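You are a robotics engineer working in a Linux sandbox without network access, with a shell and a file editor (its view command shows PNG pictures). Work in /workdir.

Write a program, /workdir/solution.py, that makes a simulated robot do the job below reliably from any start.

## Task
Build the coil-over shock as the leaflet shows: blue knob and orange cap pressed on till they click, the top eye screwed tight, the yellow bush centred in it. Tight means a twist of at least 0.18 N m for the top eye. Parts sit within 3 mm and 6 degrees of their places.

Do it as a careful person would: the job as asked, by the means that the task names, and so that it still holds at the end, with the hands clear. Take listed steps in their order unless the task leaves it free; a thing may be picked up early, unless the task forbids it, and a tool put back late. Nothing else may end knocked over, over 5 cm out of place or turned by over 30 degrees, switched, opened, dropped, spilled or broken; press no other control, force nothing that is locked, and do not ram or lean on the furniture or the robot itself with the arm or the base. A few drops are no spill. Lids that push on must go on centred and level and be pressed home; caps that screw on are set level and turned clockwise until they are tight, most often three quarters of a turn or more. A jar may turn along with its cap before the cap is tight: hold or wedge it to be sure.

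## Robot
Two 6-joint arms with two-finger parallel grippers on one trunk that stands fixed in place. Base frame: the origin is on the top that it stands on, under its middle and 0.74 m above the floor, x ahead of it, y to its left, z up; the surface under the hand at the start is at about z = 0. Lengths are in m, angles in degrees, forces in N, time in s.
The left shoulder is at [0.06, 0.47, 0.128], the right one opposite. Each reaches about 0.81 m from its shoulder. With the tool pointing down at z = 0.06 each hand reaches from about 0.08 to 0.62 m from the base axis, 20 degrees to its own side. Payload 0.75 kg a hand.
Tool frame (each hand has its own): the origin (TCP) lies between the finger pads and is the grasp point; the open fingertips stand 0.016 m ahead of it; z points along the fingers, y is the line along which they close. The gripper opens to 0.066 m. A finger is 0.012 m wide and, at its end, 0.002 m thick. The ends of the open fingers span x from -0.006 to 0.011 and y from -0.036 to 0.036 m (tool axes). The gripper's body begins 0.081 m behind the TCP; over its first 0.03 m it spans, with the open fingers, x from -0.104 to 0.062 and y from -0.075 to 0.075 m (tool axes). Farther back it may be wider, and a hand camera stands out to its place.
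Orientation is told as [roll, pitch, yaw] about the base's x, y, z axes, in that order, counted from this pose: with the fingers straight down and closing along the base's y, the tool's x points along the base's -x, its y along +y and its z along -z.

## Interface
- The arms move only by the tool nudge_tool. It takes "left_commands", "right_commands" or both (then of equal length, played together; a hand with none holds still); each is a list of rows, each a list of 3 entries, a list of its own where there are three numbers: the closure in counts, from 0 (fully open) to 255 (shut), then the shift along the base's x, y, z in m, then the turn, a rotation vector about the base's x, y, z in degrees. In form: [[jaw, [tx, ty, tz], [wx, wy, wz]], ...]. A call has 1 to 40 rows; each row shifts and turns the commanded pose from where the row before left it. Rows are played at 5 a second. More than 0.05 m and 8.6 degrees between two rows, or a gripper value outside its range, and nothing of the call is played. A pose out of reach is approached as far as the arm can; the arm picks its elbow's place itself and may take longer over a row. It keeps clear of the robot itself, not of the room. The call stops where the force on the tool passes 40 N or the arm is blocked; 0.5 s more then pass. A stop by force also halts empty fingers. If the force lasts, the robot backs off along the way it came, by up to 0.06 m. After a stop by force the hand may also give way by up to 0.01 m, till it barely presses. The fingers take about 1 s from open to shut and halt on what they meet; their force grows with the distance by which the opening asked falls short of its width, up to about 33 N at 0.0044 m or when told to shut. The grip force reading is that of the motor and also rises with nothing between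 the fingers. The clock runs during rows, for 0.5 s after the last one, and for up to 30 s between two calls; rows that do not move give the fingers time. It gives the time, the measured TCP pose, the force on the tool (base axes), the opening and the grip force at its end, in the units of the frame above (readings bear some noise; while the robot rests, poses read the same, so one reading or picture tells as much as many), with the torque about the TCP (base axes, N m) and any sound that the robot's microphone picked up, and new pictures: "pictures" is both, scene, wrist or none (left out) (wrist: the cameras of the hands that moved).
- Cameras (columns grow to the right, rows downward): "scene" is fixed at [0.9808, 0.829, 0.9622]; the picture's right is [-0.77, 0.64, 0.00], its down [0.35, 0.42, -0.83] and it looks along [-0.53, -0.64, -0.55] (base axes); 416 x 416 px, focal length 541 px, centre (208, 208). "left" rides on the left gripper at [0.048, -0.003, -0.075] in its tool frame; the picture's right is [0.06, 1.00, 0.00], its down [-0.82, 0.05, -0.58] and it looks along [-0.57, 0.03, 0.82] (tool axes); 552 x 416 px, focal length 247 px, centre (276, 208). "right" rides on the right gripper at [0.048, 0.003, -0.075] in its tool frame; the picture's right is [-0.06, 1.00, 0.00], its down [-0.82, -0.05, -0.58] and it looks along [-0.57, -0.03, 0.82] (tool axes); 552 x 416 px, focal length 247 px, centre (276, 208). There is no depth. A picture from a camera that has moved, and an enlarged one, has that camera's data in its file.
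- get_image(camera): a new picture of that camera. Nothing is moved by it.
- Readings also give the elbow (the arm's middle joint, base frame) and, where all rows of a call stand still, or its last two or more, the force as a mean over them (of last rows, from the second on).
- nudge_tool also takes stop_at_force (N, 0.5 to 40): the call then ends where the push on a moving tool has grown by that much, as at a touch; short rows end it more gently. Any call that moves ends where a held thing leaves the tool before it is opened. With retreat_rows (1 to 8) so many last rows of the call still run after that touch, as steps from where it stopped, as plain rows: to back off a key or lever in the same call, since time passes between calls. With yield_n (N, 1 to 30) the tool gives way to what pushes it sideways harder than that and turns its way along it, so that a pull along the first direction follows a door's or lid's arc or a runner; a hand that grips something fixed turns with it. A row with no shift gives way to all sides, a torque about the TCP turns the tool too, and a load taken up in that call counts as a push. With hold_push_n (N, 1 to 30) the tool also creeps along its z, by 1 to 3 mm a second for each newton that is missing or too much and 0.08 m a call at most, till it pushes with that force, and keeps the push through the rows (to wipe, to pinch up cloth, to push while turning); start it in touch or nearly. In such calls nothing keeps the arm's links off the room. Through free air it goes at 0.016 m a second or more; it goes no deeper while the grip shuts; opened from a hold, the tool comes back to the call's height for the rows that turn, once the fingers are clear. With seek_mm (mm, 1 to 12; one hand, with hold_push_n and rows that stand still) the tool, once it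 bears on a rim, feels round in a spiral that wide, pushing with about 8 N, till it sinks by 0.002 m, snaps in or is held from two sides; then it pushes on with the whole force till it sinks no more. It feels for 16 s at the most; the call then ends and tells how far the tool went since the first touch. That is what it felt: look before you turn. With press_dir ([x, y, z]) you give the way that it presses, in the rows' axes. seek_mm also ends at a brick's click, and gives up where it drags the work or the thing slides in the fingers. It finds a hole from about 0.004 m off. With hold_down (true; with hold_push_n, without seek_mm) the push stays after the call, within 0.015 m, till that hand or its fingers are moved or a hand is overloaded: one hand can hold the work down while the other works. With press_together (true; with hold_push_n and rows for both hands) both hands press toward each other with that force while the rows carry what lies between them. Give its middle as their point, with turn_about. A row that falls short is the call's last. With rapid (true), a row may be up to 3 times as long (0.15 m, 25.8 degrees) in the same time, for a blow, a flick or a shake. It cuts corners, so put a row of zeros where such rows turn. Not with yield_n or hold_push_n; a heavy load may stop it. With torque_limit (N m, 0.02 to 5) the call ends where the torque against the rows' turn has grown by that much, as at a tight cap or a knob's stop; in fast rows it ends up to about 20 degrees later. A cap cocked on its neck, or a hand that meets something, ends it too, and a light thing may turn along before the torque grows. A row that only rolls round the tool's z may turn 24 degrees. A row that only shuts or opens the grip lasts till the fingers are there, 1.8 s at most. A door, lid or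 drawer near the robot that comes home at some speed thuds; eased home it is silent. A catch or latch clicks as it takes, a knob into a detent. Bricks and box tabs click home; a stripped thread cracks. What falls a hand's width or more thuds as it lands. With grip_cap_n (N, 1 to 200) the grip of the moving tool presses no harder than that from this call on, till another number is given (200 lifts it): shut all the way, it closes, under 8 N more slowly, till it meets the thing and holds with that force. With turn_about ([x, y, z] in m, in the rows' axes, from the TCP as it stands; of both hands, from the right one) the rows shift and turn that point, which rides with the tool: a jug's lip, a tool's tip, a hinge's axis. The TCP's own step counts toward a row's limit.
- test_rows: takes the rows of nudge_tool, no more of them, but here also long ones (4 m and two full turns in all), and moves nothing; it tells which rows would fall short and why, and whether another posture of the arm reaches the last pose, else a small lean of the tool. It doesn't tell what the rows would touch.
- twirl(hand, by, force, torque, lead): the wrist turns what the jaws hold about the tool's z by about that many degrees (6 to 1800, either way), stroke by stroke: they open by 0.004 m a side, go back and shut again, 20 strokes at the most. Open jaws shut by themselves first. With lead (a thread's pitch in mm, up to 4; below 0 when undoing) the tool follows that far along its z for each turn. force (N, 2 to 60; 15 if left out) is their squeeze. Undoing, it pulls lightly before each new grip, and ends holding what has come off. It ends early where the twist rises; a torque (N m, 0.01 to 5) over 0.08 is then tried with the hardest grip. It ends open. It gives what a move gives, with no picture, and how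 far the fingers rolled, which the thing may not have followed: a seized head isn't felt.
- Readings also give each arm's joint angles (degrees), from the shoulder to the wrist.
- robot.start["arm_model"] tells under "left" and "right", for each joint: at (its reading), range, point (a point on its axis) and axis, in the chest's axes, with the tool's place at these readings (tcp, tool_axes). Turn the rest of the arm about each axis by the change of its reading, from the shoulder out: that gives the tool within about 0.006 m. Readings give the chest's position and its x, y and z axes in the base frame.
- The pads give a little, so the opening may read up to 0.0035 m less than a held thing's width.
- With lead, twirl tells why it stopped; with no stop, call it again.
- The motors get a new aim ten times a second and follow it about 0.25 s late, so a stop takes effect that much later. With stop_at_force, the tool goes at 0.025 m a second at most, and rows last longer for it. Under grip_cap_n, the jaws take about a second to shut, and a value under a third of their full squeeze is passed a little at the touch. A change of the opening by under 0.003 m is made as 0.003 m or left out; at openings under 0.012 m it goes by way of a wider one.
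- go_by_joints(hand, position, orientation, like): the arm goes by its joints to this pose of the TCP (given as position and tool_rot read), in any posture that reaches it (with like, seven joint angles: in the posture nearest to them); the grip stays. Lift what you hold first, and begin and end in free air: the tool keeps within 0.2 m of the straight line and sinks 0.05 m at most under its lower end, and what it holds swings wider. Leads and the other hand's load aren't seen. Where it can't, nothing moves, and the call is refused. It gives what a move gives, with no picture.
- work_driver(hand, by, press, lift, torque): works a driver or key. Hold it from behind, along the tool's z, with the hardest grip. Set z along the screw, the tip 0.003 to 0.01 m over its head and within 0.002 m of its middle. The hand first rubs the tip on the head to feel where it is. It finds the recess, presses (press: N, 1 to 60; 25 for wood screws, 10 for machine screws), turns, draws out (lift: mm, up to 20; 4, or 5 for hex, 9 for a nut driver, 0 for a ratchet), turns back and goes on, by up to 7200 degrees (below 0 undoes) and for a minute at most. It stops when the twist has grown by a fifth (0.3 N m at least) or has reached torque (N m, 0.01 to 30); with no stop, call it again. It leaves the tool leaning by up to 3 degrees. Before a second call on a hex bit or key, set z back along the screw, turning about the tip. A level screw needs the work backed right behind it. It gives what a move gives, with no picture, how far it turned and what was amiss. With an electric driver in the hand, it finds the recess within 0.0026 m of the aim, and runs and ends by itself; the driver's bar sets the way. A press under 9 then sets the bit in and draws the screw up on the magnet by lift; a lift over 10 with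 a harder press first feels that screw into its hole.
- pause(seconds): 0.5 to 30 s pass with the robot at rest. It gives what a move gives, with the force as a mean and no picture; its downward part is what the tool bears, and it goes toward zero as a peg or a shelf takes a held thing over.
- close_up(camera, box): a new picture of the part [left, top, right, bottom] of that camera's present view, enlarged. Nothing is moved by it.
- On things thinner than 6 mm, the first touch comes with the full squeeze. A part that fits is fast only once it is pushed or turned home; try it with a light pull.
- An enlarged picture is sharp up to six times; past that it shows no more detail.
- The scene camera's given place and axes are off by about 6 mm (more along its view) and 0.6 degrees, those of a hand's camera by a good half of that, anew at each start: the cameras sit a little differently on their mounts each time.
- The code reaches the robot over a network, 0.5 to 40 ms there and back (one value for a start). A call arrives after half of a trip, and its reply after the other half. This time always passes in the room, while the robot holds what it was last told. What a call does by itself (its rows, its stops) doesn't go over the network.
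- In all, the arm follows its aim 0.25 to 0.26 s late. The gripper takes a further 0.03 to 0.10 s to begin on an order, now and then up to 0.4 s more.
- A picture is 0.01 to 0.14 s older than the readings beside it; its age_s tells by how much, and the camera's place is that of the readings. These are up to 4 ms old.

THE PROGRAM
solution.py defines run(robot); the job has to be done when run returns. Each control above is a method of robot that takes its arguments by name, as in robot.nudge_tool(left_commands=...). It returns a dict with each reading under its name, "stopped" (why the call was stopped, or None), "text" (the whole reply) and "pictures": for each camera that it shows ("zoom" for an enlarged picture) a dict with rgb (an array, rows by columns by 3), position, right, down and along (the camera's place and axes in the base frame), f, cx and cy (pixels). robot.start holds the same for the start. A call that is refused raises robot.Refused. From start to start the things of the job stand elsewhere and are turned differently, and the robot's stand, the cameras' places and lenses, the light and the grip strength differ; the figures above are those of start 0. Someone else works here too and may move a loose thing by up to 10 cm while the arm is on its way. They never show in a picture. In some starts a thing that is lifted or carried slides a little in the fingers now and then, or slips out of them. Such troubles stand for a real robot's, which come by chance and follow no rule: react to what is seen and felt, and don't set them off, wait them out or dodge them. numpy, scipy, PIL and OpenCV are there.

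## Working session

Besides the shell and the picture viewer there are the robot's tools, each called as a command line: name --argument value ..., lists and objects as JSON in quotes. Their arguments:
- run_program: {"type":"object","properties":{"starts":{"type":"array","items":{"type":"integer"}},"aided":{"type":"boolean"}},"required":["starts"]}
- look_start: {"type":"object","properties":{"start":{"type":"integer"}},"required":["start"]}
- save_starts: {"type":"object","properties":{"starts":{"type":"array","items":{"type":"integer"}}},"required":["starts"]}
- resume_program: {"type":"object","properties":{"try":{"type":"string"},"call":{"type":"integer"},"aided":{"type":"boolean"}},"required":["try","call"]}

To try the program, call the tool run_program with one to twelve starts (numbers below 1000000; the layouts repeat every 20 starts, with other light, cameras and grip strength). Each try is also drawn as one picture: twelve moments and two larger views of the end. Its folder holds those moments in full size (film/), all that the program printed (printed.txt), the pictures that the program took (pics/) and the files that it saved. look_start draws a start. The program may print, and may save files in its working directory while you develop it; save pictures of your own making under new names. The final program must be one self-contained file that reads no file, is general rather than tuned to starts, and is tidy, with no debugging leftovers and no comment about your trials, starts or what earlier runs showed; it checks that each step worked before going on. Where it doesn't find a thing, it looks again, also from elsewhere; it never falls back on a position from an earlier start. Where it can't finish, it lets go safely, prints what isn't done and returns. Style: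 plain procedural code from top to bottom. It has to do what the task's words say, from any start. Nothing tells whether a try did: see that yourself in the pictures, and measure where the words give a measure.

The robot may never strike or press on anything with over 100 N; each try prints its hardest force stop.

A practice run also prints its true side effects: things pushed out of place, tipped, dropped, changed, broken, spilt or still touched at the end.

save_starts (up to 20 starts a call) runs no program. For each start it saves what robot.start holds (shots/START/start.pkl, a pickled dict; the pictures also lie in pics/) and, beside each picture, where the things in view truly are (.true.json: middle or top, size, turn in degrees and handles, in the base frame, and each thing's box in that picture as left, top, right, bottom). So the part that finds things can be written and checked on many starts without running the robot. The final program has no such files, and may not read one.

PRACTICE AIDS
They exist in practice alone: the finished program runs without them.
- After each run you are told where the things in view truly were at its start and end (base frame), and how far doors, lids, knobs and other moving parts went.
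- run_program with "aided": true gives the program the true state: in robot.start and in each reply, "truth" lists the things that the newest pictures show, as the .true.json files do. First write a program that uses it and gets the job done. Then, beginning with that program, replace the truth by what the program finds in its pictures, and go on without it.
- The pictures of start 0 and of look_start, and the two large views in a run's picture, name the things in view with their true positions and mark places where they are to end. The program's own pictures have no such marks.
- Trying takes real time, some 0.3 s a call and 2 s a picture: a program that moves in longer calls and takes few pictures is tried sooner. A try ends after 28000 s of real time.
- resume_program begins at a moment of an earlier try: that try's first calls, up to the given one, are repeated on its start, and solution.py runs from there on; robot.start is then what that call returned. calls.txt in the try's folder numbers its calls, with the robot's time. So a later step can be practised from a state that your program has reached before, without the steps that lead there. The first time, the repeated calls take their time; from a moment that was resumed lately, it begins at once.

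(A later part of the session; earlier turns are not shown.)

```bash
cd /workdir; cat src/p8*.py src/p9*.py src/dev.py
```

```text
# ---------------------------------------------------------------------------------------------
# Mounting the parts
# ---------------------------------------------------------------------------------------------

# How parts are pushed home: the fingers' tilts to the part's axis, their opening, its length.
PUSHES = dict(knob=((25, 35, 10), 0, 15 * MM), cap=((35, 45), 22 * MM, 12 * MM),
              bush=((-60, -70, -48), 10 * MM, 32 * MM))


def carry_pose(w, hand, level, azimuth, aside=(0, 0, 0)):
    """The tool's pose that has the held part at a level of its way."""
    return tool_on(seat_of(w, w[hand]['held'], level) @ pose(place=aside), hold_of(w, hand), azimuth)


def held_offset(w, hand):
    """The held part's foot as seen from level 0 of its way."""
    return inv(seat_of(w, w[hand]['held'], 0)) @ tool(w, hand) @ hold_of(w, hand)


def observe(w, hand):
    """See how the held part and the jig stand to each other. False if the part isn't seen."""
    if load_lost(w[hand]):
        return False
    loosen_grip(w, 0.7, 1.5)
    seen = False
    for view in (look(w, hand), look(w, 'scene', held_pose(w, hand)[:3, 3] - 0.03 * UP, 0.09)):
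        seen |= view['camera'] == hand and sight_held(w, hand, view)
        sight_jig(w, view, 2, screens(w, jig=False))
        if 'eye' in w['mounted']:
            sight_eye(w, view)
    seen |= sight_held(w, hand, view)
    note('observed', held_offset(w, hand)[:3, 3] * 1e3, held_offset(w, hand)[:2, 2] / DEG)
    return seen


def lower(w, hand, level, azimuth, step):
    """Take the held part along its way. Gives how far its foot stays above the level."""
    slide(w, hand, carry_pose(w, hand, level, azimuth), step)
    note('lowered', level, held_offset(w, hand)[:3, 3] * 1e3, w[hand]['force'])
    return held_offset(w, hand)[2, 3] - level


def wiggle(w, hand, level, azimuth):
    """Feel round in a spiral, bearing on lightly."""
    path = [w[hand]['q']]
    for turn in np.linspace(0, 2.5, 21):
        aside = rz(2 * np.pi * turn)[:, 0] * min(1 + turn, 2.5, 8 * (2.5 - turn)) * MM
        path.append(joints_for(w, hand, carry_pose(w, hand, level, azimuth, aside), path[-1]))
    note('WIGGLE')
    follow(w, hand, path[1:])


def pass_ledge(w, hand, azimuth):
    """Get the held part past the place where its way gets narrow."""
    ledge = PARTS[w[hand]['held']]['ledge']
    for _ in range(4):
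        settle(w, hand, carry_pose(w, hand, ledge + 5 * MM, azimuth), 1.5 * MM)
        if not observe(w, hand):
            return False
        settle(w, hand, carry_pose(w, hand, ledge + 5 * MM, azimuth), 0.7 * MM)
        if lower(w, hand, ledge - 5 * MM, azimuth, 0.002) > 2.5 * MM:
            wiggle(w, hand, ledge - 5 * MM, azimuth)
        observe(w, hand)
        if held_offset(w, hand)[2, 3] < ledge - 2.5 * MM:
            return True
    return False


def top_of_way(name):
    return {'knob': STEM_TOP, 'bush': 0.01}.get(name, ROD_TIP) + 0.02


def plan_way(w, hand, name):
    """The azimuth in which the held part goes on, and the level at which it is let go; or None."""
    part, hold = PARTS[name], hold_of(w, hand)
    tips = apply(inv(hold), FINGERTIP)[:, 2].min()
    end = max(part['rest'], (0.012 if name == 'bush' else part['level']) - tips)
    plans = []
    for side in (0, np.pi) if name == 'bush' else (0,):
        plan = plan_descent(dict(w, side=side), hand, name, hold, top_of_way(name), end,
                            part['width'] + 0.011)
        plans += [(*plan, side)] if plan else []
    note('descent', name, end, plans)
    if plans:
        _, azimuth, end, w['side'] = min(plans)
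        return azimuth, end
    return None


def thread_on(w, hand, name):
    """Take the held part along its way as far as it goes unforced, and leave it there."""
    note_step(w, 'held' + name)
    for _ in range(3):
        way = plan_way(w, hand, name)
        if not way:
            return False
        azimuth, end = way
        start = carry_pose(w, hand, top_of_way(name), azimuth)
        miss = gap(start, tool(w, hand))
        if norm(miss[:3]) < 0.02 and norm(miss[3:]) < 15 * DEG:
            break
        if not (travel(w, hand, start) and observe(w, hand)):
            return False
    if not pass_ledge(w, hand, azimuth):
        if not load_lost(w[hand]):
            lower(w, hand, top_of_way(name), azimuth, 0.005)
        return False
    now = held_offset(w, hand)[2, 3]
    for level in np.linspace(now, end + 0.006, int(max(0, now - end) / 0.016) + 1)[1:]:
        if lower(w, hand, level, azimuth, 0.004) > 5 * MM:
            wiggle(w, hand, level, azimuth)
        if held_offset(w, hand)[2, 3] > level + 5 * MM or load_lost(w[hand]):
            break
    else:
        lower(w, hand, end, azimuth, 0.002)
    put_on_record(w, name, let_go(w, hand))
    return True


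def take_off(w, name, level):
    """Take hold of a part that has stuck at a level of its way, and lift it off again."""
    part, hand = PARTS[name], w[PARTS[name]['arm']]
    hold = inv(grasp_pose(0 * UP, 0, part['tilt'], max(part['low'], -MM)))
    plan = plan_descent(w, hand, name, hold, top_of_way(name), level, opening_for(name))
    if not plan or plan[2] > level + MM:
        return False

    def holding(at):
        return tool_on(seat_of(w, name, at), hold, plan[1])

    set_jaws(w, hand, opening_for(name))
    if not travel(w, hand, holding(top_of_way(name))):
        return False
    sight_jig(w, look(w, hand), 2, screens(w, jig=False))
    slide(w, hand, holding(level + 0.012), 0.006)
    settle(w, hand, holding(level))
    gripped = grip(w, hand, name)
    if gripped:
        T = w['mounted'].pop(name)
        start_holding(w, hand, name, pose(T[:3, :3], place_of(w, name, level)), part['tilt'])
        observe(w, hand)
        lower(w, hand, top_of_way(name), plan[1], 0.004)
    else:
        slide(w, hand, holding(top_of_way(name)), 0.006)
    return gripped


def put_on_record(w, name, T):
    """Count a part as mounted, turned about its axis as T is."""
    seat = seat_of(w, name, PARTS[name]['rest'])
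    spin = heading((inv(seat) @ T @ LEADING_END[name])[:3, 0])
    w['mounted'][name] = seat @ pose(rz(spin)) @ inv(LEADING_END[name])


def height_seen(w, hand, name, rises):
    """How far above its home a mounted part is, looked for so far above where it should be, by
    the scene camera and the hand's. None if it isn't seen on its axis."""
    seat = seat_of(w, name)
    turn = np.kron(np.eye(2), seat[:3, :3])
    doubt = 6 if name == 'bush' or len(rises) > 1 else 3
    slack = spread([1, 1, doubt], [doubt - 1, doubt - 1, 15 * (name in STAND_IN) + 0.01])
    starts = [shifted(w['mounted'][name], rise * seat[:3, 2]) for rise in rises]
    middle = starts[len(starts) // 2][:3, 3] + PARTS[name]['height'] / 2 * UP
    seen = []
    for view, trust in ((look(w, 'scene', middle, 0.08), 3), (look(w, hand), 1)):
        refresh(w, view, screens(w, but=[name]))
        found = best_of(sight(w, view, SHAPE[name], lambda x: T, turn @ slack @ turn.T, 4)
                        for T in starts)
        show(w, view, 'mounted ' + name, SHAPE[name], found, convincing(found))
        if convincing(found) and found['rank'] > 0.8:
            offset = inv(seat) @ found['T'] @ LEADING_END[name]
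            sideways = norm(np.cross(unit(middle - view['T'][:3, 3]), seat[:3, 2]))
            if norm(offset[:2, 3]) < 5 * MM and lean(offset) < 20 * DEG:
                seen.append((offset[2, 3], trust * sideways ** 2 * found['rank'] ** 2))
    note('measured', name, np.array([height for height, _ in seen]) * 1e3)
    if not seen:
        return None
    heights, weights = np.array(seen).T
    return np.average(heights, weights=weights * (abs(heights - heights[weights.argmax()]) < 4 * MM))


def measure(w, hand, name):
    """How far above its home a mounted part is. Where it doesn't show at once, it is looked for
    all along its way, and with the hand out of the picture. None if it isn't seen."""
    way = np.arange(0, max(PARTS[name]['ledge'] - PARTS[name]['rest'], 0) + 0.012, 0.01)
    miss = height_seen(w, hand, name, [0])
    if miss is None:
        miss = height_seen(w, hand, name, way)
    if miss is None and park(w, hand):
        miss = height_seen(w, hand, name, way)
    return miss


def plan_push(w, name, level):
    """The hand, its hold and its azimuth that push a part home from a level best, or None."""
    tilts, width, length = PUSHES[name]
    home, plans = PARTS[name]['level'], []
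    for hand in HANDS:
        for rank, tilt in enumerate(tilts):
            hold = inv(grasp_pose(length * UP, 0, tilt * DEG, 0))
            plan = plan_descent(w, hand, name, hold, level + 0.025, home, width)
            if plan and plan[2] < home + MM:
                cost = plan[0] + 0.1 * rank + 0.3 * (hand != w[PARTS[name]['arm']])
                plans.append((cost, hand, hold, plan[1]))
    note('push plans', [(round(p[0], 2), p[1]) for p in plans])
    return min(plans, key=lambda plan: plan[0])[1:] if plans else None


def approach(w, name, level):
    """Bring the fingertips close to the rear end of a mounted part whose foot is at a level. Gives
    the hand, and a function from the part's level to the tool's pose that touches it; or None."""
    plan = plan_push(w, name, level)
    if not plan:
        return None
    hand, hold, azimuth = plan

    def touching(at):
        return tool_on(seat_of(w, name, at), hold, azimuth)

    set_jaws(w, hand, PUSHES[name][1])
    if not travel(w, hand, touching(level + 0.025)):
        return None
    view = look(w, hand)
    sight_jig(w, view, 2, screens(w, jig=False))
    if name == 'bush':
        sight_eye(w, view)
    return (hand, touching) if settle(w, hand, touching(level + 0.007)) else None


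def press(w, hand, touching, rest):
    """Bear down on a part ever harder till it clicks, and draw back. False with no click."""
    clicks = w['clicks']
    slide(w, hand, touching(rest), 0.002)
    q, push = w[hand]['q'], np.zeros(6)
    while w['clicks'] == clicks and w[hand]['force'][2] < 31 and push[2] > -45:
        push[:3] += [*np.clip(w[hand]['force'][:2] / 3, -2, 2), -5]
        if not follow(w, hand, 2 * [q], push):
            break
        note('pressed', push[:3], tool(w, hand)[:3, 3] * 1e3, w[hand]['force'])
    follow(w, hand, 3 * [w[hand]['q']])
    slide(w, hand, touching(rest + 0.01))
    slide(w, hand, backed(tool(w, hand), 0.03, 0.005))
    return w['clicks'] > clicks


def press_home(w, name):
    """Press on the knob, or on the cap either side of the rod. True once it has clicked home."""
    for _ in range(4):
        ready = approach(w, name, PARTS[name]['rest'])
        if ready and press(w, *ready, PARTS[name]['rest']):
            miss = measure(w, ready[0], name)
            return miss is not None and abs(miss) < 2.8 * MM
    return False


def centre_bush(w, hand, miss):
    """Push the bush along the eye, from either side, till it sticks out alike on both."""
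    home = PARTS['bush']['level']
    for _ in range(7):
        if miss is None or abs(miss) < 1.5 * MM:
            break
        if miss < 0:
            w['side'] += np.pi
        w['mounted']['bush'] = seat_of(w, 'bush', home + abs(miss)) @ inv(LEADING_END['bush'])
        ready = approach(w, 'bush', home + abs(miss))
        if not ready:
            w['side'] += np.pi * (miss < 0)
            continue
        hand, touching = ready
        axis, end = seat_of(w, 'bush')[:3, 2], touching(home + 0.9 * MM)
        give = ((axis @ jacobian(hand, w[hand]['q'])[:3]) ** 2 / STIFFNESS).sum()
        force = 0
        for _ in range(25):
            slide(w, hand, end, 0.0015, np.r_[-force * axis, 0, 0, 0])
            short = gap(tool(w, hand), end)[:3] @ axis
            note('pushed', force, short * 1e3, give * 1e3, w[hand]['force'])
            force += 0.6 * short / give
            if short < 0.7 * MM or force > 30:
                break
        w['mounted']['bush'] = seat_of(w, 'bush') @ inv(LEADING_END['bush'])
        slide(w, hand, touching(home + 0.012))
        slide(w, hand, backed(tool(w, hand), 0.025))
        miss = measure(w, hand, 'bush')
    return miss is not None and abs(miss) < 2.5 * MM
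# ---------------------------------------------------------------------------------------------
# Screwing the eye tight
# ---------------------------------------------------------------------------------------------

PITCH = 1.2 * MM
TIGHT = 0.4  # N m as read, of which the wrist's friction takes about 0.1
AROUND_EYE = 52 * MM
ABOVE_EYE = 36 * MM


def sight_eye(w, view, yaws=None):
    """Correct the model by the mounted eye. With yaws to try, find how it is turned, and how far
    down it is, as well. False if the view doesn't show it."""
    T = w['mounted']['eye']
    refresh(w, view, screens(w, but=['eye']) + screens(w, jig=False, but=w['mounted']))

    def turned(yaw):
        return lambda x: pose(rz(yaw) @ T[:3, :3], [*jig_pose(x)[:2, 3], T[2, 3]])

    slack = spread(0.3, [0.3, 0.3, 1.5]) if yaws is None else spread([0.3, 0.3, 2], [0.5, 0.5, 15])
    found = best_of(sight(w, view, SHAPE['eye'], turned(yaw), slack, 2)
                    for yaw in ([0] if yaws is None else yaws))
    show(w, view, 'eye', SHAPE['eye'], found, convincing(found))
    if convincing(found):
        seen = learn(w, view, found)
        if yaws is None:
            seen = nudged(T, 0.5 * gap(seen, T) * [0, 0, 0, 0, 0, 1])
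        w['mounted']['eye'] = pose(rz(heading(seen[:3, 0])), place_of(w, 'eye', seen[2, 3]))
        note('eye at', seen[2, 3] * 1e3, wrap(heading(seen[:3, 0]) - w['x'][SLOT['jig']][2], np.pi) / DEG)
    return convincing(found)


def look_at_eye(w):
    view = look(w, 'scene', place_of(w, 'eye') + 0.02 * UP, 0.05)
    return sight_eye(w, view, np.arange(0, 180, 30) * DEG)


def wrench_pose(w, azimuth, tilt, level):
    """The tool's pose with the fingers on the eye's ring, when the eye's foot is at this level."""
    return pose(facing(azimuth, tilt), place_of(w, 'eye', level + 0.036 - 0.004 * np.sin(tilt)))


def plan_strokes(w, hand):
    """The least tilt at which the arm, well bent, can turn the eye, and how far in one stroke."""
    radial = heading(place_of(w, 'eye') - SHOULDER[hand])
    for tilt, span in np.array([(0, 180), (8, 90), (14, 90), (20, 90), (28, 90), (35, 90)]) * DEG:
        poses = [wrench_pose(w, radial + side * (span / 2 + 15 * DEG), tilt, PARTS['eye']['rest'])
                 for side in (-1, 0, 1)]
        joints = [posture(hand, backed(T, ABOVE_EYE + 2 * MM), w['x']) for T in poses]
        if all(q is not None and q[2] > 28 * DEG for q in joints):
            break
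    return radial, tilt, span


def swivel(w, hand, start, end, tilt, level, **options):
    """Take the tool round the rod's axis from one azimuth to another."""
    path = [w[hand]['q']]
    for azimuth in np.linspace(start, end, int(abs(end - start) / (6.5 * DEG)) + 2)[1:]:
        path.append(joints_for(w, hand, wrench_pose(w, azimuth, tilt, level), path[-1]))
    return follow(w, hand, path[1:], **options)


def twist_home(w, hand, radial, tilt, level):
    """Turn on by small steps while the twist rises. True once it stays at the full twist."""
    start, firm = azimuth_of(w, hand, radial), 0
    for step in range(1, 25):
        swivel(w, hand, start - (step - 1) * 1.5 * DEG, start - step * 1.5 * DEG, tilt, level)
        twist = w[hand]['torque'][2]
        note('twist', step, w[hand]['q'][5] / DEG, w[hand]['force'], w[hand]['torque'], w[hand]['width'])
        firm += twist > TIGHT
        if firm == 2 or twist > 1.3 * TIGHT or (step > 5 and twist < 0.4 * TIGHT):
            break
    return twist > TIGHT


def screw_eye(w):
    """Turn the eye clockwise, stroke by stroke, till it is tight."""
    hand, other = sorted(HANDS, key=lambda hand: norm(place_of(w, 'eye') - SHOULDER[hand]))
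    park(w, other)
    radial, tilt, span = plan_strokes(w, hand)
    note('strokes', hand, tilt / DEG, span / DEG)

    def first_from(azimuth):
        return radial + 15 * DEG + wrap(azimuth - radial - 15 * DEG, span)

    if not (look_at_eye(w) or look_at_eye(w)):
        return False
    level = w['mounted']['eye'][2, 3]
    start = first_from(heading(w['mounted']['eye'][:3, 0]))
    set_jaws(w, hand, AROUND_EYE)
    if not travel(w, hand, backed(wrench_pose(w, start, tilt, level), ABOVE_EYE)):
        return False
    for distance in (0.015, 0):
        sight_eye(w, look(w, hand))
        settle(w, hand, backed(wrench_pose(w, start, tilt, level), distance), 1.5 * MM)
    tight = False
    for _ in range(int(8 * 360 * DEG / span)):
        settle(w, hand, wrench_pose(w, start, tilt, level), 1.2 * MM, 4)
        if set_jaws(w, hand, 0) < 0.012:
            break
        end = radial - span / 2
        free = swivel(w, hand, start, end, tilt, level - PITCH * span / (2 * np.pi), torque_limit=0.1)
        now = azimuth_of(w, hand, radial)
        note('stroke', free, (start - now) / DEG, tool(w, hand)[:3, 3] * 1e3, w[hand]['force'], w[hand]['torque'], w[hand]['width'])
        level = max(PARTS['eye']['level'], level - PITCH * (start - now) / (2 * np.pi))
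        if not free or w[hand]['torque'][2] > 0.5 * TIGHT:
            tight = twist_home(w, hand, radial, tilt, level)
            now = azimuth_of(w, hand, radial)
        if tight:
            break
        set_jaws(w, hand, AROUND_EYE)
        start = first_from(now)
        swivel(w, hand, now, start, tilt, level)
    set_jaws(w, hand, AROUND_EYE)
    slide(w, hand, backed(tool(w, hand), ABOVE_EYE))
    park(w, hand)
    w['mounted']['eye'][2, 3] = level
    return look_at_eye(w) and tight and w['mounted']['eye'][2, 3] < PARTS['eye']['level'] + 2 * MM
# ---------------------------------------------------------------------------------------------
# The job
# ---------------------------------------------------------------------------------------------

def new_state(robot):
    w = dict(robot=robot, x=np.zeros(len(ERRORS)), doubt=np.diag(ERRORS ** 2), views={}, clicks=0,
             white={camera: np.array([150.0, 168, 175]) for camera in HANDS + ('scene',)},
             loose={}, mounted={}, board=pose(place=-UP), leaflet=0.15, side=0)
    w['to do'] = list(PARTS)
    for hand in HANDS:
        w[hand] = dict(jaw=0, bias=np.zeros(6), held=None, refused=[])
    take_readings(w, robot.start)
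    return w


def look_for_lost(w, hand):
    """Find the part that has left the fingers: on its axis, if it was lost there, or elsewhere."""
    name, offset = w[hand]['held'], held_offset(w, hand)
    at_axis = norm(offset[:2, 3]) < 0.025 and offset[2, 3] < top_of_way(name) + 0.05
    set_jaws(w, hand, opening_for(name))
    T = let_go(w, hand)
    if at_axis:
        put_on_record(w, name, T)
        if measure(w, hand, name) is not None:
            return
        del w['mounted'][name]
    find_again(w, name, T[:3, 3] * [1, 1, 0])


def put_on(w, name):
    """Fetch a part and put it on. It is set down for a better grip, or looked for, as need be."""
    tries, searches, cornered = 2, 0, False
    for _ in range(16):
        hand = holder(w)
        if name in w['mounted'] or searches == 4:
            break
        if hand and load_lost(w[hand]):
            look_for_lost(w, hand)
        elif hand and w[hand]['held'] == name and tries and (cornered or not has_slid(w, hand)):
            tries -= not thread_on(w, hand, name)
        elif hand:
            cornered = not set_down(w, hand)
        elif name not in w['loose']:
            searches += not find_again(w, name)
        else:
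            plan = plan_fetch(w, name, w['loose'][name])
            tries = 2 if plan else 0
            plan = plan or plan_staging(w, name)
            note('plan', name, tries, plan)
            if not (pick(w, name, plan) if plan else make_room(w, name)) and not holder(w):
                find_again(w, name, w['loose'].pop(name)[:3, 3])
    return name in w['mounted']


def fit_part(w, name):
    """One step of the leaflet. True if the part is seen, and heard or felt, to be home."""
    part, clicks = PARTS[name], w['clicks']
    hand = w[part['arm']]
    for _ in range(4):
        if not put_on(w, name):
            return False
        note_step(w, 'on' + name)
        miss = measure(w, hand, name)
        if miss is None:
            find_again(w, name, w['mounted'].pop(name)[:3, 3] * [1, 1, 0])
        elif name == 'bush':
            return centre_bush(w, hand, miss)
        elif part['level'] + miss > part['rest'] + (5 if name in PUSHES else 2.8) * MM:
            take_off(w, name, part['level'] + miss)
        elif name == 'eye':
            return screw_eye(w) or screw_eye(w)
        else:
            return name not in PUSHES or w['clicks'] > clicks or press_home(w, name)
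    return False


def stand_clear(w):
    """Put down whatever is held, and take both hands away."""
    hand = holder(w)
    if hand and not load_lost(w[hand]) and not set_down(w, hand):
        below = backed(tool(w, hand), 0, -held_pose(w, hand)[2, 3])
        follow(w, hand, line_to(w, hand, below, 0.005), stop_at_force=12)
    if holder(w):
        let_go(w, hand)
    for hand in HANDS:
        park(w, hand) or park(w, hand)


def assemble(w):
    while w['to do']:
        note_step(w, w['to do'][0])
        if not fit_part(w, w['to do'][0]):
            note('FAILED', w['to do'][0])
            break
        w['to do'].pop(0)


def run(robot):
    w = new_state(robot)
    try:
        find_parts(w, calibrate(w, survey(w)))
        assemble(w)
    except robot.Refused as refusal:
        print('The robot refused a call:', refusal)
    stand_clear(w)
    print('Not done: ' + ', '.join(w['to do']) if w['to do'] else 'The shock is built.')
# ---- development hooks ----
import os as _os, time as _time
np.set_printoptions(precision=2, suppress=True, linewidth=200)
_S = dict(t=0, n=0, calls=0, save=True)
_LOG = open('log.txt', 'a') if _os.path.basename(_os.getcwd()) != 'workdir' else None
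_RAW = open('raw.txt', 'a') if _LOG else None
def note(*a):
    print('%6.1f c%d' % (_S['t'], _S['calls']), *[round(float(x), 4) if isinstance(x, (float, np.floating)) else x for x in a], file=_LOG, flush=True)
def note_reply(w, control, arguments, reply):
    _S['calls'] += 1; _S['t'] = reply.get('time_s', _S['t'])
    if _LOG: print('c%d' % _S['calls'], control, reply.get('text', '').replace('\n', ' | '), file=_RAW, flush=True)
    extra = [l for l in reply.get('text', '').split('\n') if l.strip() and not l.startswith(('left_', 'right_', 'time_s', 'chest', 'left joints', 'right joints', 'truth', 'stops so far')) and 'stops so far' not in l and 'joints allow' not in l]
    if control not in ('get_image', 'close_up') and (extra or reply.get('stopped')): note('REPLY', control, ' | '.join(extra)[:300])
def overlay(view, items, scale=1.5):
    im = cv2.resize(view['rgb'].astype(np.uint8), None, fx=scale, fy=scale, interpolation=cv2.INTER_CUBIC)
    for shape, T, col in items:
        E = visible_edges(view, shape, T, 6.); uv = project(view, apply(T, E['points']))[0]
        for p in uv: cv2.circle(im, tuple(np.round(((p + .5) * scale - .5) * 16).astype(int).tolist()), 14, col, -1, cv2.LINE_AA, 4)
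    return im
def show(w, view, name, shape, found, good):
    _S['n'] += 1
    note('  see#%d' % _S['n'], view['camera'], name, 'OK' if good else 'NO', *(('sc%.2f rk%.2f su%.1f n%d' % (found['score'], found['rank'], found['surprise'], found['count']), gap(found['T'], found['expected']) * [1e3, 1e3, 1e3, 57, 57, 57] if 'expected' in found else found['T'][:3, 3] * 1e3) if found else ()))
    if _S['save'] and name != 'fingers':
        _os.makedirs('see', exist_ok=True)
        im = overlay(view, [(shape, found['T'], (0, 255, 0) if good else (255, 0, 255))] if found else [])
        if view['camera'] in HANDS: im = im[::-1, ::-1]
        cv2.imwrite('see/%03d_%s.jpg' % (_S['n'], name.replace(' ', '_')), im[..., ::-1])
import pickle as _pickle
def note_step(w, name):
    note('======== STEP', name)
    d = {k: v for k, v in w.items() if k != 'robot'}
    d['views'] = {c: dict(v, layers={}, rgb=v['rgb'].astype(np.uint8)) for c, v in w['views'].items()}
    _pickle.dump((d, dict(_S)), open('state_%s_%d.pkl' % (name, _S['calls']), 'wb'))
_run = run
def run(robot):
    f = '/workdir/resume.txt'
    if robot.start.get('time_s', 0) > 0 and _os.path.exists(f):
        spec = open(f).read().split(); w, s = _pickle.load(open(spec[0], 'rb')); _S.update(s)
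        w['robot'] = robot; take_readings(w, robot.start)
        if len(spec) > 1: return exec(open(spec[1]).read(), dict(globals(), w=w))
        assemble(w); return stand_clear(w)
    if _os.path.exists('/workdir/mode.txt'):
        w = new_state(robot); find_parts(w, calibrate(w, survey(w)))
        return exec(open(open('/workdir/mode.txt').read().strip()).read(), dict(globals(), w=w))
    _run(robot)
```

```bash
cd /workdir; ls resume.txt mode.txt 2>&1; python3 build.py; cat tmp/slides.py | head -40; python3 tmp/slides.py '03[0-5]*' | cut -c1-150 | tail -40
```

```text
ls: cannot access 'resume.txt': No such file or directory
ls: cannot access 'mode.txt': No such file or directory
2124 lines; long: 
import glob,re,sys,numpy as np
for r in sorted(glob.glob('/workdir/runs/%s_start*'%sys.argv[1])):
    try: L=open(r+'/log.txt').read().split('\n')
    except: continue
    out=[];t0=0
    for l in L:
        if ' gripped ' in l: t0=float(l.split()[0]); nm=l.split()[3]
        m=re.search(r'(left|right) held (\w+) (OK|NO) sc(\S+) rk\S+ su\S+ n\d+ \[(.*)\]',l)
        if m:
            v=np.array(m.group(5).split(),float)
            if np.linalg.norm(v[:3])>3.2 or np.linalg.norm(v[3:5])>5 or m.group(3)=='NO': out.append('%s@%.0fs%s%s'%(m.group(2),float(l.split()[0])-t0,'' if m.group(3)=='OK' else 'NO',v[:5].round().astype(int).tolist()))
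        if 'left the tool' in l: out.append('LOST %s@%.0fs'%(nm,float(l.split()[0])-t0))
        if 'found again' in l and 'False' not in l: out.append('found '+l.split()[4])
    print(r.split('/')[-1],' '.join(out).replace(', ',','))
030_start0 helper@11s[-1,2,-2,1,0] spring@2s[1,-3,-2,0,0] spring@8s[1,7,-17,5,-1]
030_start1 found knob found knob found knob found knob found knob
030_start2 knob@2s[-3,1,-2,0,1] cone@2s[3,-3,0,0,-1]
030_start4 found knob found seat cone@2s[3,-3,-1,1,-2] cone@31s[3,0,1,6,-3] found eye found eye found eye found eye found eye
030_start5 helper@10s[0,0,-4,0,0] found cone cone@2s[3,-2,0,-1,1]
030_start6 found coupler found eye
031_start2 
033_start0 
034_start27 found knob helper@10s[-1,1,-5,1,0] cone@2s[0,-4,-1,1,0] spring@2s[-2,2,-14,0,0] spring@10s[-5,13,0,7,3]
034_start28 knob@2s[0,3,-1,1,0] helper@11s[0,1,-6,1,0] cone@2s[3,2,-1,-1,1] LOST eye@43s
034_start29 
034_start31 cone@2s[3,2,-1,-1,1] LOST eye@41s
034_start35 ring@2s[0,0,-5,-1,1] LOST ring@6s
034_start36 found knob cone@2s[3,3,-2,0,1]
035_start21 ring@10s[1,1,-3,1,0] LOST seat@9s
035_start23 found knob helper@12s[-2,1,-5,1,0] found cone cone@2s[-4,-2,-2,1,-1]
035_start24 knob@2s[1,-2,-2,-1,-1] cone@2s[0,-4,-1,1,-1]
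035_start47 cone@2s[2,-4,-2,2,1]
035_start49 cone@2s[-2,-3,-1,0,0]
035_start55 cone@2s[1,3,-1,-1,1]
```

run_program --starts '[40,42,45,46,50,52,53,54,57,58,59,48]'

```text
start 40: the program ran to its end; ended at 888 s after 693 calls; force stops 0; side effects: none; picture: runs/037_start40/film.png
truly, at the start (base frame, m): preload ring middle [0.315, -0.33, 0.006], turned 99.0 degrees; thrust seat middle [0.014, 0.165, 0.027], turned 87.0 degrees; helper spring middle [0.149, -0.219, 0.014], turned 95.0 degrees; spring coupler middle [0.198, 0.22, 0.009], turned 73.0 degrees; travel packer middle [0.09, 0.161, 0.025], turned 87.0 degrees; bump cone middle [0.223, -0.31, 0.015], turned 108.0 degrees; main spring middle [0.016, -0.194, 0.051], turned 52.0 degrees; top perch middle [0.148, -0.304, 0.007], turned 74.0 degrees; eye bush middle [0.084, 0.261, 0.032], turned 87.0 degrees; body cap middle [0.258, 0.045, 0.006], turned 125.0 degrees; top eye middle [0.004, 0.265, 0.046], turned 87.0 degrees; adjuster knob middle [0.317, -0.226, 0.008], turned 107.0 degrees
truly, at the end (base frame, m): preload ring middle [0.13, -0.09, 0.088], turned -67.0 degrees; thrust seat middle [0.13, -0.089, 0.098], turned -149.0 degrees; helper spring middle [0.13, -0.09, 0.112], turned -38.0 degrees; spring coupler middle [0.13, -0.09, 0.13], turned -166.0 degrees; travel packer middle [0.13, -0.09, 0.18], turned 88.0 degrees; bump cone middle [0.13, -0.09, 0.197], turned 25.0 degrees; main spring middle [0.13, -0.091, 0.185], turned 33.0 degrees; top perch middle [0.13, -0.09, 0.237], turned -51.0 degrees; eye bush middle [0.13, -0.091, 0.274], turned 177.0 degrees; body cap middle [0.13, -0.09, 0.171], turned 108.0 degrees; top eye middle [0.13, -0.09, 0.267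], turned 176.0 degrees; adjuster knob middle [0.13, -0.005, 0.13], turned 97.0 degrees
The shock is built.

start 42: the program ran to its end; ended at 922 s after 668 calls; force stops 0; side effects: none; picture: runs/037_start42/film.png
truly, at the start (base frame, m): preload ring middle [-0.009, 0.332, 0.006], turned -72.0 degrees; thrust seat middle [0.198, -0.168, 0.027], turned -81.0 degrees; helper spring middle [0.126, 0.14, 0.014], turned -111.0 degrees; spring coupler middle [0.012, -0.301, 0.009], turned -82.0 degrees; travel packer middle [0.123, -0.18, 0.025], turned -81.0 degrees; bump cone middle [0.093, 0.33, 0.015], turned -99.0 degrees; main spring middle [0.189, 0.242, 0.051], turned -104.0 degrees; top perch middle [0.091, 0.251, 0.007], turned -77.0 degrees; eye bush middle [0.15, -0.277, 0.032], turned -81.0 degrees; body cap middle [0.024, -0.162, 0.006], turned -75.0 degrees; top eye middle [0.229, -0.264, 0.046], turned -81.0 degrees; adjuster knob middle [0.027, 0.104, 0.008], turned -110.0 degrees; leaflet middle [0.416, 0.033, 0.133], turned -97.0 degrees; spring board middle [0.176, -0.222, 0.014], turned -81.0 degrees
truly, at the end (base frame, m): preload ring middle [0.12, 0.04, 0.088], turned 1.0 degrees; thrust seat middle [0.12, 0.04, 0.098], turned 143.0 degrees; helper spring middle [0.12, 0.039, 0.112], turned -169.0 degrees; spring coupler middle [0.12, 0.04, 0.13], turned 16.0 degrees; travel packer middle [0.12, 0.04, 0.18], turned -75.0 degrees; bump cone middle [0.12, 0.04, 0.197], turned 120.0 degrees; main spring middle [0.121, 0.04, 0.185], turned -126.0 degrees; top perch middle [0.12, 0.04, 0.237], turned 151.0 degrees; eye bush middle [0.121, 0.04, 0.274], turned 72.0 degrees; body cap middle [0.12, 0.04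, 0.171], turned -86.0 degrees; top eye middle [0.12, 0.04, 0.267], turned 72.0 degrees; adjuster knob middle [0.12, -0.045, 0.13], turned 91.0 degrees; spring board middle [0.176, -0.223, 0.014], turned -81.0 degrees
The shock is built.

start 45: the program ran to its end; ended at 665 s after 546 calls; force stops 0; side effects: none; picture: runs/037_start45/film.png
truly, at the start (base frame, m): preload ring middle [0.023, 0.229, 0.006], turned -64.0 degrees; thrust seat middle [0.274, -0.269, 0.027], turned -109.0 degrees; helper spring middle [0.194, 0.127, 0.014], turned -63.0 degrees; spring coupler middle [0.012, -0.337, 0.009], turned -103.0 degrees; travel packer middle [0.202, -0.243, 0.025], turned -109.0 degrees; bump cone middle [0.142, 0.311, 0.015], turned -64.0 degrees; main spring middle [0.231, 0.246, 0.051], turned -90.0 degrees; top perch middle [0.153, 0.234, 0.007], turned -77.0 degrees; eye bush middle [0.179, -0.341, 0.032], turned -109.0 degrees; body cap middle [-0.004, -0.209, 0.006], turned -111.0 degrees; top eye middle [0.255, -0.368, 0.046], turned -109.0 degrees; adjuster knob middle [0.044, 0.082, 0.008], turned -101.0 degrees; spring board middle [0.229, -0.306, 0.014], turned -109.0 degrees; leaflet middle [0.483, -0.031, 0.133], turned -97.0 degrees
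truly, at the end (base frame, m): preload ring middle [0.17, -0.01, 0.088], turned 95.0 degrees; thrust seat middle [0.17, -0.01, 0.099], turned 44.0 degrees; helper spring middle [0.169, -0.011, 0.112], turned 37.0 degrees; spring coupler middle [0.17, -0.01, 0.13], turned 78.0 degrees; travel packer middle [0.17, -0.01, 0.18], turned 161.0 degrees; bump cone middle [0.17, -0.01, 0.197], turned 171.0 degrees; main spring middle [0.157, 0.231, 0.027], turned -97.0 degrees; top perch middle [0.158, 0.285, 0.007], turned -74.0 degrees; eye bush middle [0.179, -0.342, 0.032], turned -109.0 degrees; body cap middle [0.17, -0.01, 0.171], turned 68.0 degrees; top eye middle [0.255, -0.368, 0.046], turned -109.0 degrees; adjuster knob middle [0.17, -0.095, 0.13], turned -126.0 degrees; spring board middle [0.229, -0.306, 0.014], turned -109.0 degrees
Not done: spring, perch, eye, bush

start 46: the program ran to its end; ended at 831 s after 612 calls; force stops 0; side effects: none; picture: runs/037_start46/film.png
truly, at the start (base frame, m): preload ring middle [0.288, -0.312, 0.006], turned 60.0 degrees; thrust seat middle [0.049, 0.158, 0.027], turned 114.0 degrees; helper spring middle [0.056, -0.193, 0.014], turned 50.0 degrees; spring coupler middle [0.276, 0.256, 0.009], turned 67.0 degrees; travel packer middle [0.119, 0.188, 0.025], turned 114.0 degrees; bump cone middle [0.22, -0.41, 0.015], turned 60.0 degrees; main spring middle [0.027, -0.287, 0.051], turned 79.0 degrees; top perch middle [0.142, -0.223, 0.007], turned 104.0 degrees; eye bush middle [0.068, 0.275, 0.032], turned 114.0 degrees; body cap middle [0.25, 0.173, 0.006], turned 96.0 degrees; top eye middle [-0.005, 0.243, 0.046], turned 114.0 degrees; adjuster knob middle [0.262, -0.186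, 0.008], turned 123.0 degrees
truly, at the end (base frame, m): preload ring middle [0.13, -0.09, 0.088], turned -110.0 degrees; thrust seat middle [0.13, -0.09, 0.098], turned 1.0 degrees; helper spring middle [0.129, -0.09, 0.112], turned 149.0 degrees; spring coupler middle [0.13, -0.09, 0.13], turned 169.0 degrees; travel packer middle [0.13, -0.09, 0.18], turned 107.0 degrees; bump cone middle [0.13, -0.09, 0.197], turned -137.0 degrees; main spring middle [0.13, -0.09, 0.185], turned 133.0 degrees; top perch middle [0.13, -0.09, 0.237], turned 111.0 degrees; eye bush middle [0.13, -0.09, 0.274], turned 71.0 degrees; body cap middle [0.13, -0.09, 0.171], turned 75.0 degrees; top eye middle [0.13, -0.09, 0.267], turned 71.0 degrees; adjuster knob middle [0.13, -0.005, 0.13], turned 112.0 degrees
The shock is built.

start 50: the program ran to its end; ended at 829 s after 630 calls; force stops 0; side effects: none; picture: runs/037_start50/film.png
truly, at the start (base frame, m): preload ring middle [0.255, -0.313, 0.006], turned 120.0 degrees; thrust seat middle [0.072, 0.159, 0.027], turned 93.0 degrees; helper spring middle [0.141, -0.196, 0.014], turned 124.0 degrees; spring coupler middle [0.233, 0.272, 0.009], turned 73.0 degrees; travel packer middle [0.148, 0.163, 0.025], turned 93.0 degrees; bump cone middle [0.192, -0.404, 0.015], turned 76.0 degrees; main spring middle [0.052, -0.286, 0.051], turned 54.0 degrees; top perch middle [0.283, -0.181, 0.007], turned 87.0 degrees; eye bush middle [0.132, 0.262, 0.032], turned 93.0 degrees; body cap middle [0.237, 0.025, 0.006], turned 117.0 degrees; top eye middle [0.052, 0.258, 0.046], turned 93.0 degrees; adjuster knob middle [0.14, -0.297, 0.008], turned 75.0 degrees
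truly, at the end (base frame, m): preload ring middle [0.13, -0.09, 0.088], turned -78.0 degrees; thrust seat middle [0.13, -0.09, 0.098], turned -132.0 degrees; helper spring middle [0.13, -0.09, 0.112], turned 42.0 degrees; spring coupler middle [0.13, -0.09, 0.13], turned 180.0 degrees; travel packer middle [0.13, -0.09, 0.18], turned 83.0 degrees; bump cone middle [0.13, -0.09, 0.197], turned -98.0 degrees; main spring middle [0.13, -0.09, 0.185], turned 104.0 degrees; top perch middle [0.13, -0.09, 0.237], turned 114.0 degrees; eye bush middle [0.13, -0.091, 0.274], turned 162.0 degrees; body cap middle [0.13, -0.09, 0.171], turned 135.0 degrees; top eye middle [0.13, -0.09, 0.267], turned 162.0 degrees; adjuster knob middle [0.13, -0.005, 0.13], turned -21.0 degrees
The shock is built.

start 52: the program ran to its end; ended at 963 s after 738 calls; force stops 0; side effects: none; picture: runs/037_start52/film.png
truly, at the start (base frame, m): preload ring middle [0.072, 0.275, 0.006], turned -105.0 degrees; thrust seat middle [0.295, -0.229, 0.027], turned -88.0 degrees; helper spring middle [0.266, 0.096, 0.014], turned -120.0 degrees; spring coupler middle [0.058, -0.335, 0.009], turned -66.0 degrees; travel packer middle [0.219, -0.232, 0.025], turned -88.0 degrees; bump cone middle [0.224, 0.295, 0.015], turned -87.0 degrees; main spring middle [0.279, 0.207, 0.051], turned -96.0 degrees; top perch middle [0.125, 0.158, 0.007], turned -96.0 degrees; eye bush middle [0.233, -0.331, 0.032], turned -88.0 degrees; body cap middle [0.078, -0.255, 0.006], turned -127.0 degrees; top eye middle [0.313, -0.328, 0.046], turned -88.0 degrees; adjuster knob middle [0.158, 0.066, 0.008], turned -92.0 degrees; spring board middle [0.266, -0.28, 0.014], turned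 -88.0 degrees; leaflet middle [0.503, -0.007, 0.133], turned -94.0 degrees
truly, at the end (base frame, m): preload ring middle [0.17, -0.01, 0.088], turned 141.0 degrees; thrust seat middle [0.17, -0.01, 0.098], turned 78.0 degrees; helper spring middle [0.171, -0.01, 0.112], turned -178.0 degrees; spring coupler middle [0.17, -0.01, 0.13], turned -85.0 degrees; bump cone middle [0.17, -0.01, 0.197], turned 175.0 degrees; main spring middle [0.169, -0.01, 0.185], turned -123.0 degrees; top perch middle [0.17, -0.01, 0.237], turned -95.0 degrees; eye bush middle [0.17, -0.01, 0.274], turned -24.0 degrees; body cap middle [0.17, -0.01, 0.171], turned 19.0 degrees; top eye middle [0.17, -0.01, 0.267], turned -25.0 degrees; adjuster knob middle [0.17, -0.095, 0.13], turned 26.0 degrees; spring board middle [0.267, -0.279, 0.014], turned -88.0 degrees
The shock is built.

start 53: the program ran to its end; ended at 842 s after 650 calls; force stops 0; side effects: none; picture: runs/037_start53/film.png
truly, at the start (base frame, m): preload ring middle [0.004, 0.305, 0.006], turned -82.0 degrees; thrust seat middle [0.238, -0.229, 0.027], turned -117.0 degrees; helper spring middle [0.107, 0.158, 0.014], turned -84.0 degrees; spring coupler middle [0.017, -0.331, 0.009], turned -105.0 degrees; travel packer middle [0.171, -0.195, 0.025], turned -117.0 degrees; bump cone middle [0.208, 0.346, 0.015], turned -93.0 degrees; main spring middle [0.198, 0.212, 0.051], turned -89.0 degrees; top perch middle [0.093, 0.242, 0.007], turned -94.0 degrees; eye bush middle [0.135, -0.289, 0.032], turned -117.0 degrees; body cap middle [0.003, -0.096, 0.006], turned -116.0 degrees; top eye middle [0.206, -0.325, 0.046], turned -117.0 degrees; adjuster knob middle [-0.032,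 0.21, 0.008], turned -118.0 degrees; leaflet middle [0.442, -0.043, 0.133], turned -85.0 degrees; spring board middle [0.189, -0.26, 0.014], turned -117.0 degrees
truly, at the end (base frame, m): preload ring middle [0.12, 0.04, 0.088], turned 66.0 degrees; thrust seat middle [0.12, 0.04, 0.098], turned 32.0 degrees; helper spring middle [0.12, 0.039, 0.112], turned -173.0 degrees; spring coupler middle [0.12, 0.04, 0.13], turned 108.0 degrees; travel packer middle [0.12, 0.04, 0.18], turned -103.0 degrees; bump cone middle [0.12, 0.04, 0.197], turned -31.0 degrees; main spring middle [0.119, 0.04, 0.185], turned -109.0 degrees; top perch middle [0.12, 0.04, 0.237], turned -123.0 degrees; eye bush middle [0.12, 0.04, 0.274], turned -18.0 degrees; body cap middle [0.12, 0.04, 0.171], turned -133.0 degrees; top eye middle [0.12, 0.04, 0.267], turned -17.0 degrees; adjuster knob middle [0.12, -0.045, 0.13], turned 126.0 degrees; spring board middle [0.189, -0.26, 0.014], turned -117.0 degrees
The shock is built.

start 54: the program ran to its end; ended at 912 s after 681 calls; force stops 0; side effects: none; picture: runs/037_start54/film.png
truly, at the start (base frame, m): preload ring middle [0.319, -0.246, 0.006], turned 81.0 degrees; thrust seat middle [0.018, 0.132, 0.027], turned 97.0 degrees; helper spring middle [0.17, -0.237, 0.014], turned 95.0 degrees; spring coupler middle [0.24, 0.246, 0.009], turned 111.0 degrees; travel packer middle [0.093, 0.141, 0.025], turned 97.0 degrees; bump cone middle [0.181, -0.41, 0.015], turned 109.0 degrees; top perch middle [0.14, -0.328, 0.007], turned 57.0 degrees; eye bush middle [0.07, 0.239, 0.032], turned 97.0 degrees; body cap middle [0.281, 0.096, 0.006], turned 66.0 degrees; top eye middle [-0.009, 0.229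, 0.046], turned 97.0 degrees; adjuster knob middle [0.229, -0.203, 0.008], turned 113.0 degrees; spring board middle [0.041, 0.185, 0.014], turned 97.0 degrees
truly, at the end (base frame, m): preload ring middle [0.13, -0.09, 0.088], turned 120.0 degrees; thrust seat middle [0.13, -0.09, 0.098], turned -162.0 degrees; helper spring middle [0.13, -0.09, 0.112], turned -11.0 degrees; spring coupler middle [0.13, -0.09, 0.13], turned -151.0 degrees; travel packer middle [0.13, -0.09, 0.18], turned 101.0 degrees; bump cone middle [0.13, -0.09, 0.197], turned 149.0 degrees; main spring middle [0.131, -0.091, 0.185], turned 48.0 degrees; top perch middle [0.13, -0.09, 0.237], turned -56.0 degrees; eye bush middle [0.129, -0.09, 0.274], turned -109.0 degrees; body cap middle [0.13, -0.09, 0.171], turned 45.0 degrees; top eye middle [0.13, -0.09, 0.267], turned 86.0 degrees; adjuster knob middle [0.13, -0.005, 0.13], turned 98.0 degrees
The shock is built.

start 57: the program ran to its end; ended at 838 s after 608 calls; force stops 0; side effects: none; picture: runs/037_start57/film.png
truly, at the start (base frame, m): preload ring middle [0.295, -0.327, 0.006], turned 116.0 degrees; thrust seat middle [0.006, 0.163, 0.027], turned 91.0 degrees; helper spring middle [0.184, -0.213, 0.014], turned 99.0 degrees; spring coupler middle [0.233, 0.247, 0.009], turned 97.0 degrees; travel packer middle [0.082, 0.165, 0.025], turned 91.0 degrees; bump cone middle [0.24, -0.403, 0.015], turned 105.0 degrees; main spring middle [0.017, -0.327, 0.051], turned 65.0 degrees; top perch middle [0.136, -0.329, 0.007], turned 72.0 degrees; eye bush middle [0.069, 0.264, 0.032], turned 91.0 degrees; body cap middle [0.331, 0.056, 0.006], turned 97.0 degrees; top eye middle [-0.011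, 0.263, 0.046], turned 91.0 degrees; adjuster knob middle [0.222, -0.117, 0.008], turned 105.0 degrees
truly, at the end (base frame, m): preload ring middle [0.13, -0.09, 0.088], turned 22.0 degrees; thrust seat middle [0.13, -0.09, 0.098], turned -135.0 degrees; helper spring middle [0.13, -0.09, 0.112], turned -19.0 degrees; spring coupler middle [0.13, -0.09, 0.13], turned 177.0 degrees; travel packer middle [0.13, -0.09, 0.18], turned 94.0 degrees; bump cone middle [0.13, -0.09, 0.197], turned 54.0 degrees; main spring middle [0.129, -0.09, 0.185], turned -108.0 degrees; top perch middle [0.13, -0.09, 0.237], turned -43.0 degrees; eye bush middle [0.13, -0.091, 0.274], turned 177.0 degrees; body cap middle [0.13, -0.09, 0.171], turned 73.0 degrees; top eye middle [0.13, -0.09, 0.267], turned -3.0 degrees; adjuster knob middle [0.13, -0.005, 0.13], turned 152.0 degrees
The shock is built.

start 58: the program ran to its end; ended at 841 s after 629 calls; force stops 0; side effects: none; picture: runs/037_start58/film.png
truly, at the start (base frame, m): preload ring middle [0.033, 0.303, 0.006], turned -90.0 degrees; thrust seat middle [0.291, -0.2, 0.027], turned -94.0 degrees; helper spring middle [0.114, 0.188, 0.014], turned -93.0 degrees; spring coupler middle [0.106, -0.335, 0.009], turned -107.0 degrees; travel packer middle [0.215, -0.194, 0.025], turned -94.0 degrees; bump cone middle [0.267, 0.348, 0.015], turned -80.0 degrees; main spring middle [0.232, 0.19, 0.051], turned -121.0 degrees; top perch middle [0.186, 0.3, 0.007], turned -87.0 degrees; eye bush middle [0.219, -0.295, 0.032], turned -94.0 degrees; body cap middle [0.073, -0.181, 0.006], turned -103.0 degrees; top eye middle [0.299, -0.301, 0.046], turned -94.0 degrees; adjuster knob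 middle [0.057, 0.086, 0.008], turned -97.0 degrees; leaflet middle [0.491, -0.051, 0.133], turned -91.0 degrees; spring board middle [0.258, -0.248, 0.014], turned -94.0 degrees
truly, at the end (base frame, m): preload ring middle [0.17, 0.04, 0.088], turned 40.0 degrees; thrust seat middle [0.17, 0.04, 0.098], turned 76.0 degrees; helper spring middle [0.17, 0.04, 0.112], turned 171.0 degrees; spring coupler middle [0.17, 0.04, 0.13], turned 29.0 degrees; travel packer middle [0.17, 0.04, 0.18], turned -78.0 degrees; bump cone middle [0.17, 0.04, 0.197], turned 94.0 degrees; main spring middle [0.17, 0.04, 0.185], turned -138.0 degrees; top perch middle [0.17, 0.04, 0.237], turned 130.0 degrees; eye bush middle [0.17, 0.04, 0.274], turned 67.0 degrees; body cap middle [0.17, 0.04, 0.171], turned -111.0 degrees; top eye middle [0.17, 0.04, 0.267], turned 67.0 degrees; adjuster knob middle [0.17, -0.045, 0.13], turned -147.0 degrees; spring board middle [0.257, -0.247, 0.014], turned -94.0 degrees
The shock is built.

start 59: the program ran to its end; ended at 927 s after 684 calls; force stops 0; side effects: none; picture: runs/037_start59/film.png
truly, at the start (base frame, m): preload ring middle [0.14, 0.188, 0.006], turned -127.0 degrees; thrust seat middle [0.268, -0.251, 0.027], turned -89.0 degrees; helper spring middle [0.275, 0.007, 0.014], turned -101.0 degrees; spring coupler middle [0.032, -0.316, 0.009], turned -99.0 degrees; travel packer middle [0.192, -0.252, 0.025], turned -89.0 degrees; main spring middle [0.296, 0.098, 0.051], turned -120.0 degrees; top perch middle [0.23, 0.24, 0.007], turned -100.0 degrees; eye bush middle [0.205, -0.352, 0.032], turned -89.0 degrees; body cap middle [0.05, -0.188, 0.006], turned -55.0 degrees; top eye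 middle [0.285, -0.35, 0.046], turned -89.0 degrees; adjuster knob middle [0.144, 0.069, 0.008], turned -97.0 degrees; spring board middle [0.239, -0.301, 0.014], turned -89.0 degrees; leaflet middle [0.489, -0.021, 0.133], turned -98.0 degrees
truly, at the end (base frame, m): preload ring middle [0.17, -0.01, 0.088], turned -40.0 degrees; thrust seat middle [0.17, -0.01, 0.098], turned 71.0 degrees; helper spring middle [0.17, -0.009, 0.112], turned 158.0 degrees; spring coupler middle [0.17, -0.01, 0.13], turned 105.0 degrees; travel packer middle [0.17, -0.01, 0.18], turned 50.0 degrees; bump cone middle [0.17, -0.01, 0.197], turned 69.0 degrees; main spring middle [0.171, -0.009, 0.185], turned -139.0 degrees; top perch middle [0.17, -0.01, 0.237], turned -122.0 degrees; eye bush middle [0.17, -0.01, 0.274], turned 158.0 degrees; body cap middle [0.17, -0.01, 0.171], turned 135.0 degrees; top eye middle [0.17, -0.01, 0.267], turned 158.0 degrees; adjuster knob middle [0.17, -0.095, 0.13], turned 15.0 degrees; spring board middle [0.238, -0.302, 0.014], turned -89.0 degrees
The shock is built.

start 48: the program ran to its end; ended at 835 s after 639 calls; force stops 0; side effects: none; picture: runs/037_start48/film.png
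truly, at the start (base frame, m): preload ring middle [0.031, 0.326, 0.006], turned -87.0 degrees; thrust seat middle [0.281, -0.161, 0.027], turned -81.0 degrees; helper spring middle [0.041, 0.11, 0.014], turned -114.0 degrees; spring coupler middle [-0.002, -0.273, 0.009], turned -101.0 degrees; travel packer middle [0.206, -0.173, 0.025], turned -81.0 degrees; bump cone middle [0.034, 0.246, 0.015], turned -88.0 degrees; main spring middle [0.361, 0.277, 0.051], turned -68.0 degrees; top perch middle [0.187, 0.21, 0.007], turned -77.0 degrees; eye bush middle [0.233, -0.27, 0.032], turned -81.0 degrees; body cap middle [-0.002, -0.179, 0.006], turned -115.0 degrees; top eye middle [0.312, -0.257, 0.046], turned -81.0 degrees; adjuster knob middle [0.128, 0.137, 0.008], turned -123.0 degrees; leaflet middle [0.481, -0.004, 0.133], turned -86.0 degrees; spring board middle [0.259, -0.215, 0.014], turned -81.0 degrees
truly, at the end (base frame, m): preload ring middle [0.17, 0.04, 0.088], turned 166.0 degrees; thrust seat middle [0.17, 0.04, 0.098], turned -176.0 degrees; helper spring middle [0.17, 0.039, 0.112], turned -98.0 degrees; spring coupler middle [0.17, 0.04, 0.13], turned 19.0 degrees; travel packer middle [0.17, 0.04, 0.18], turned -64.0 degrees; bump cone middle [0.17, 0.04, 0.197], turned 90.0 degrees; main spring middle [0.17, 0.04, 0.185], turned -112.0 degrees; top perch middle [0.17, 0.04, 0.237], turned -90.0 degrees; eye bush middle [0.17, 0.041, 0.274], turned -24.0 degrees; body cap middle [0.17, 0.04, 0.171], turned -139.0 degrees; top eye middle [0.17, 0.04, 0.267], turned -24.0 degrees; adjuster knob middle [0.17, -0.045, 0.13], turned -165.0 degrees; spring board middle [0.259, -0.216, 0.014], turned -81.0 degrees
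The shock is built.
```

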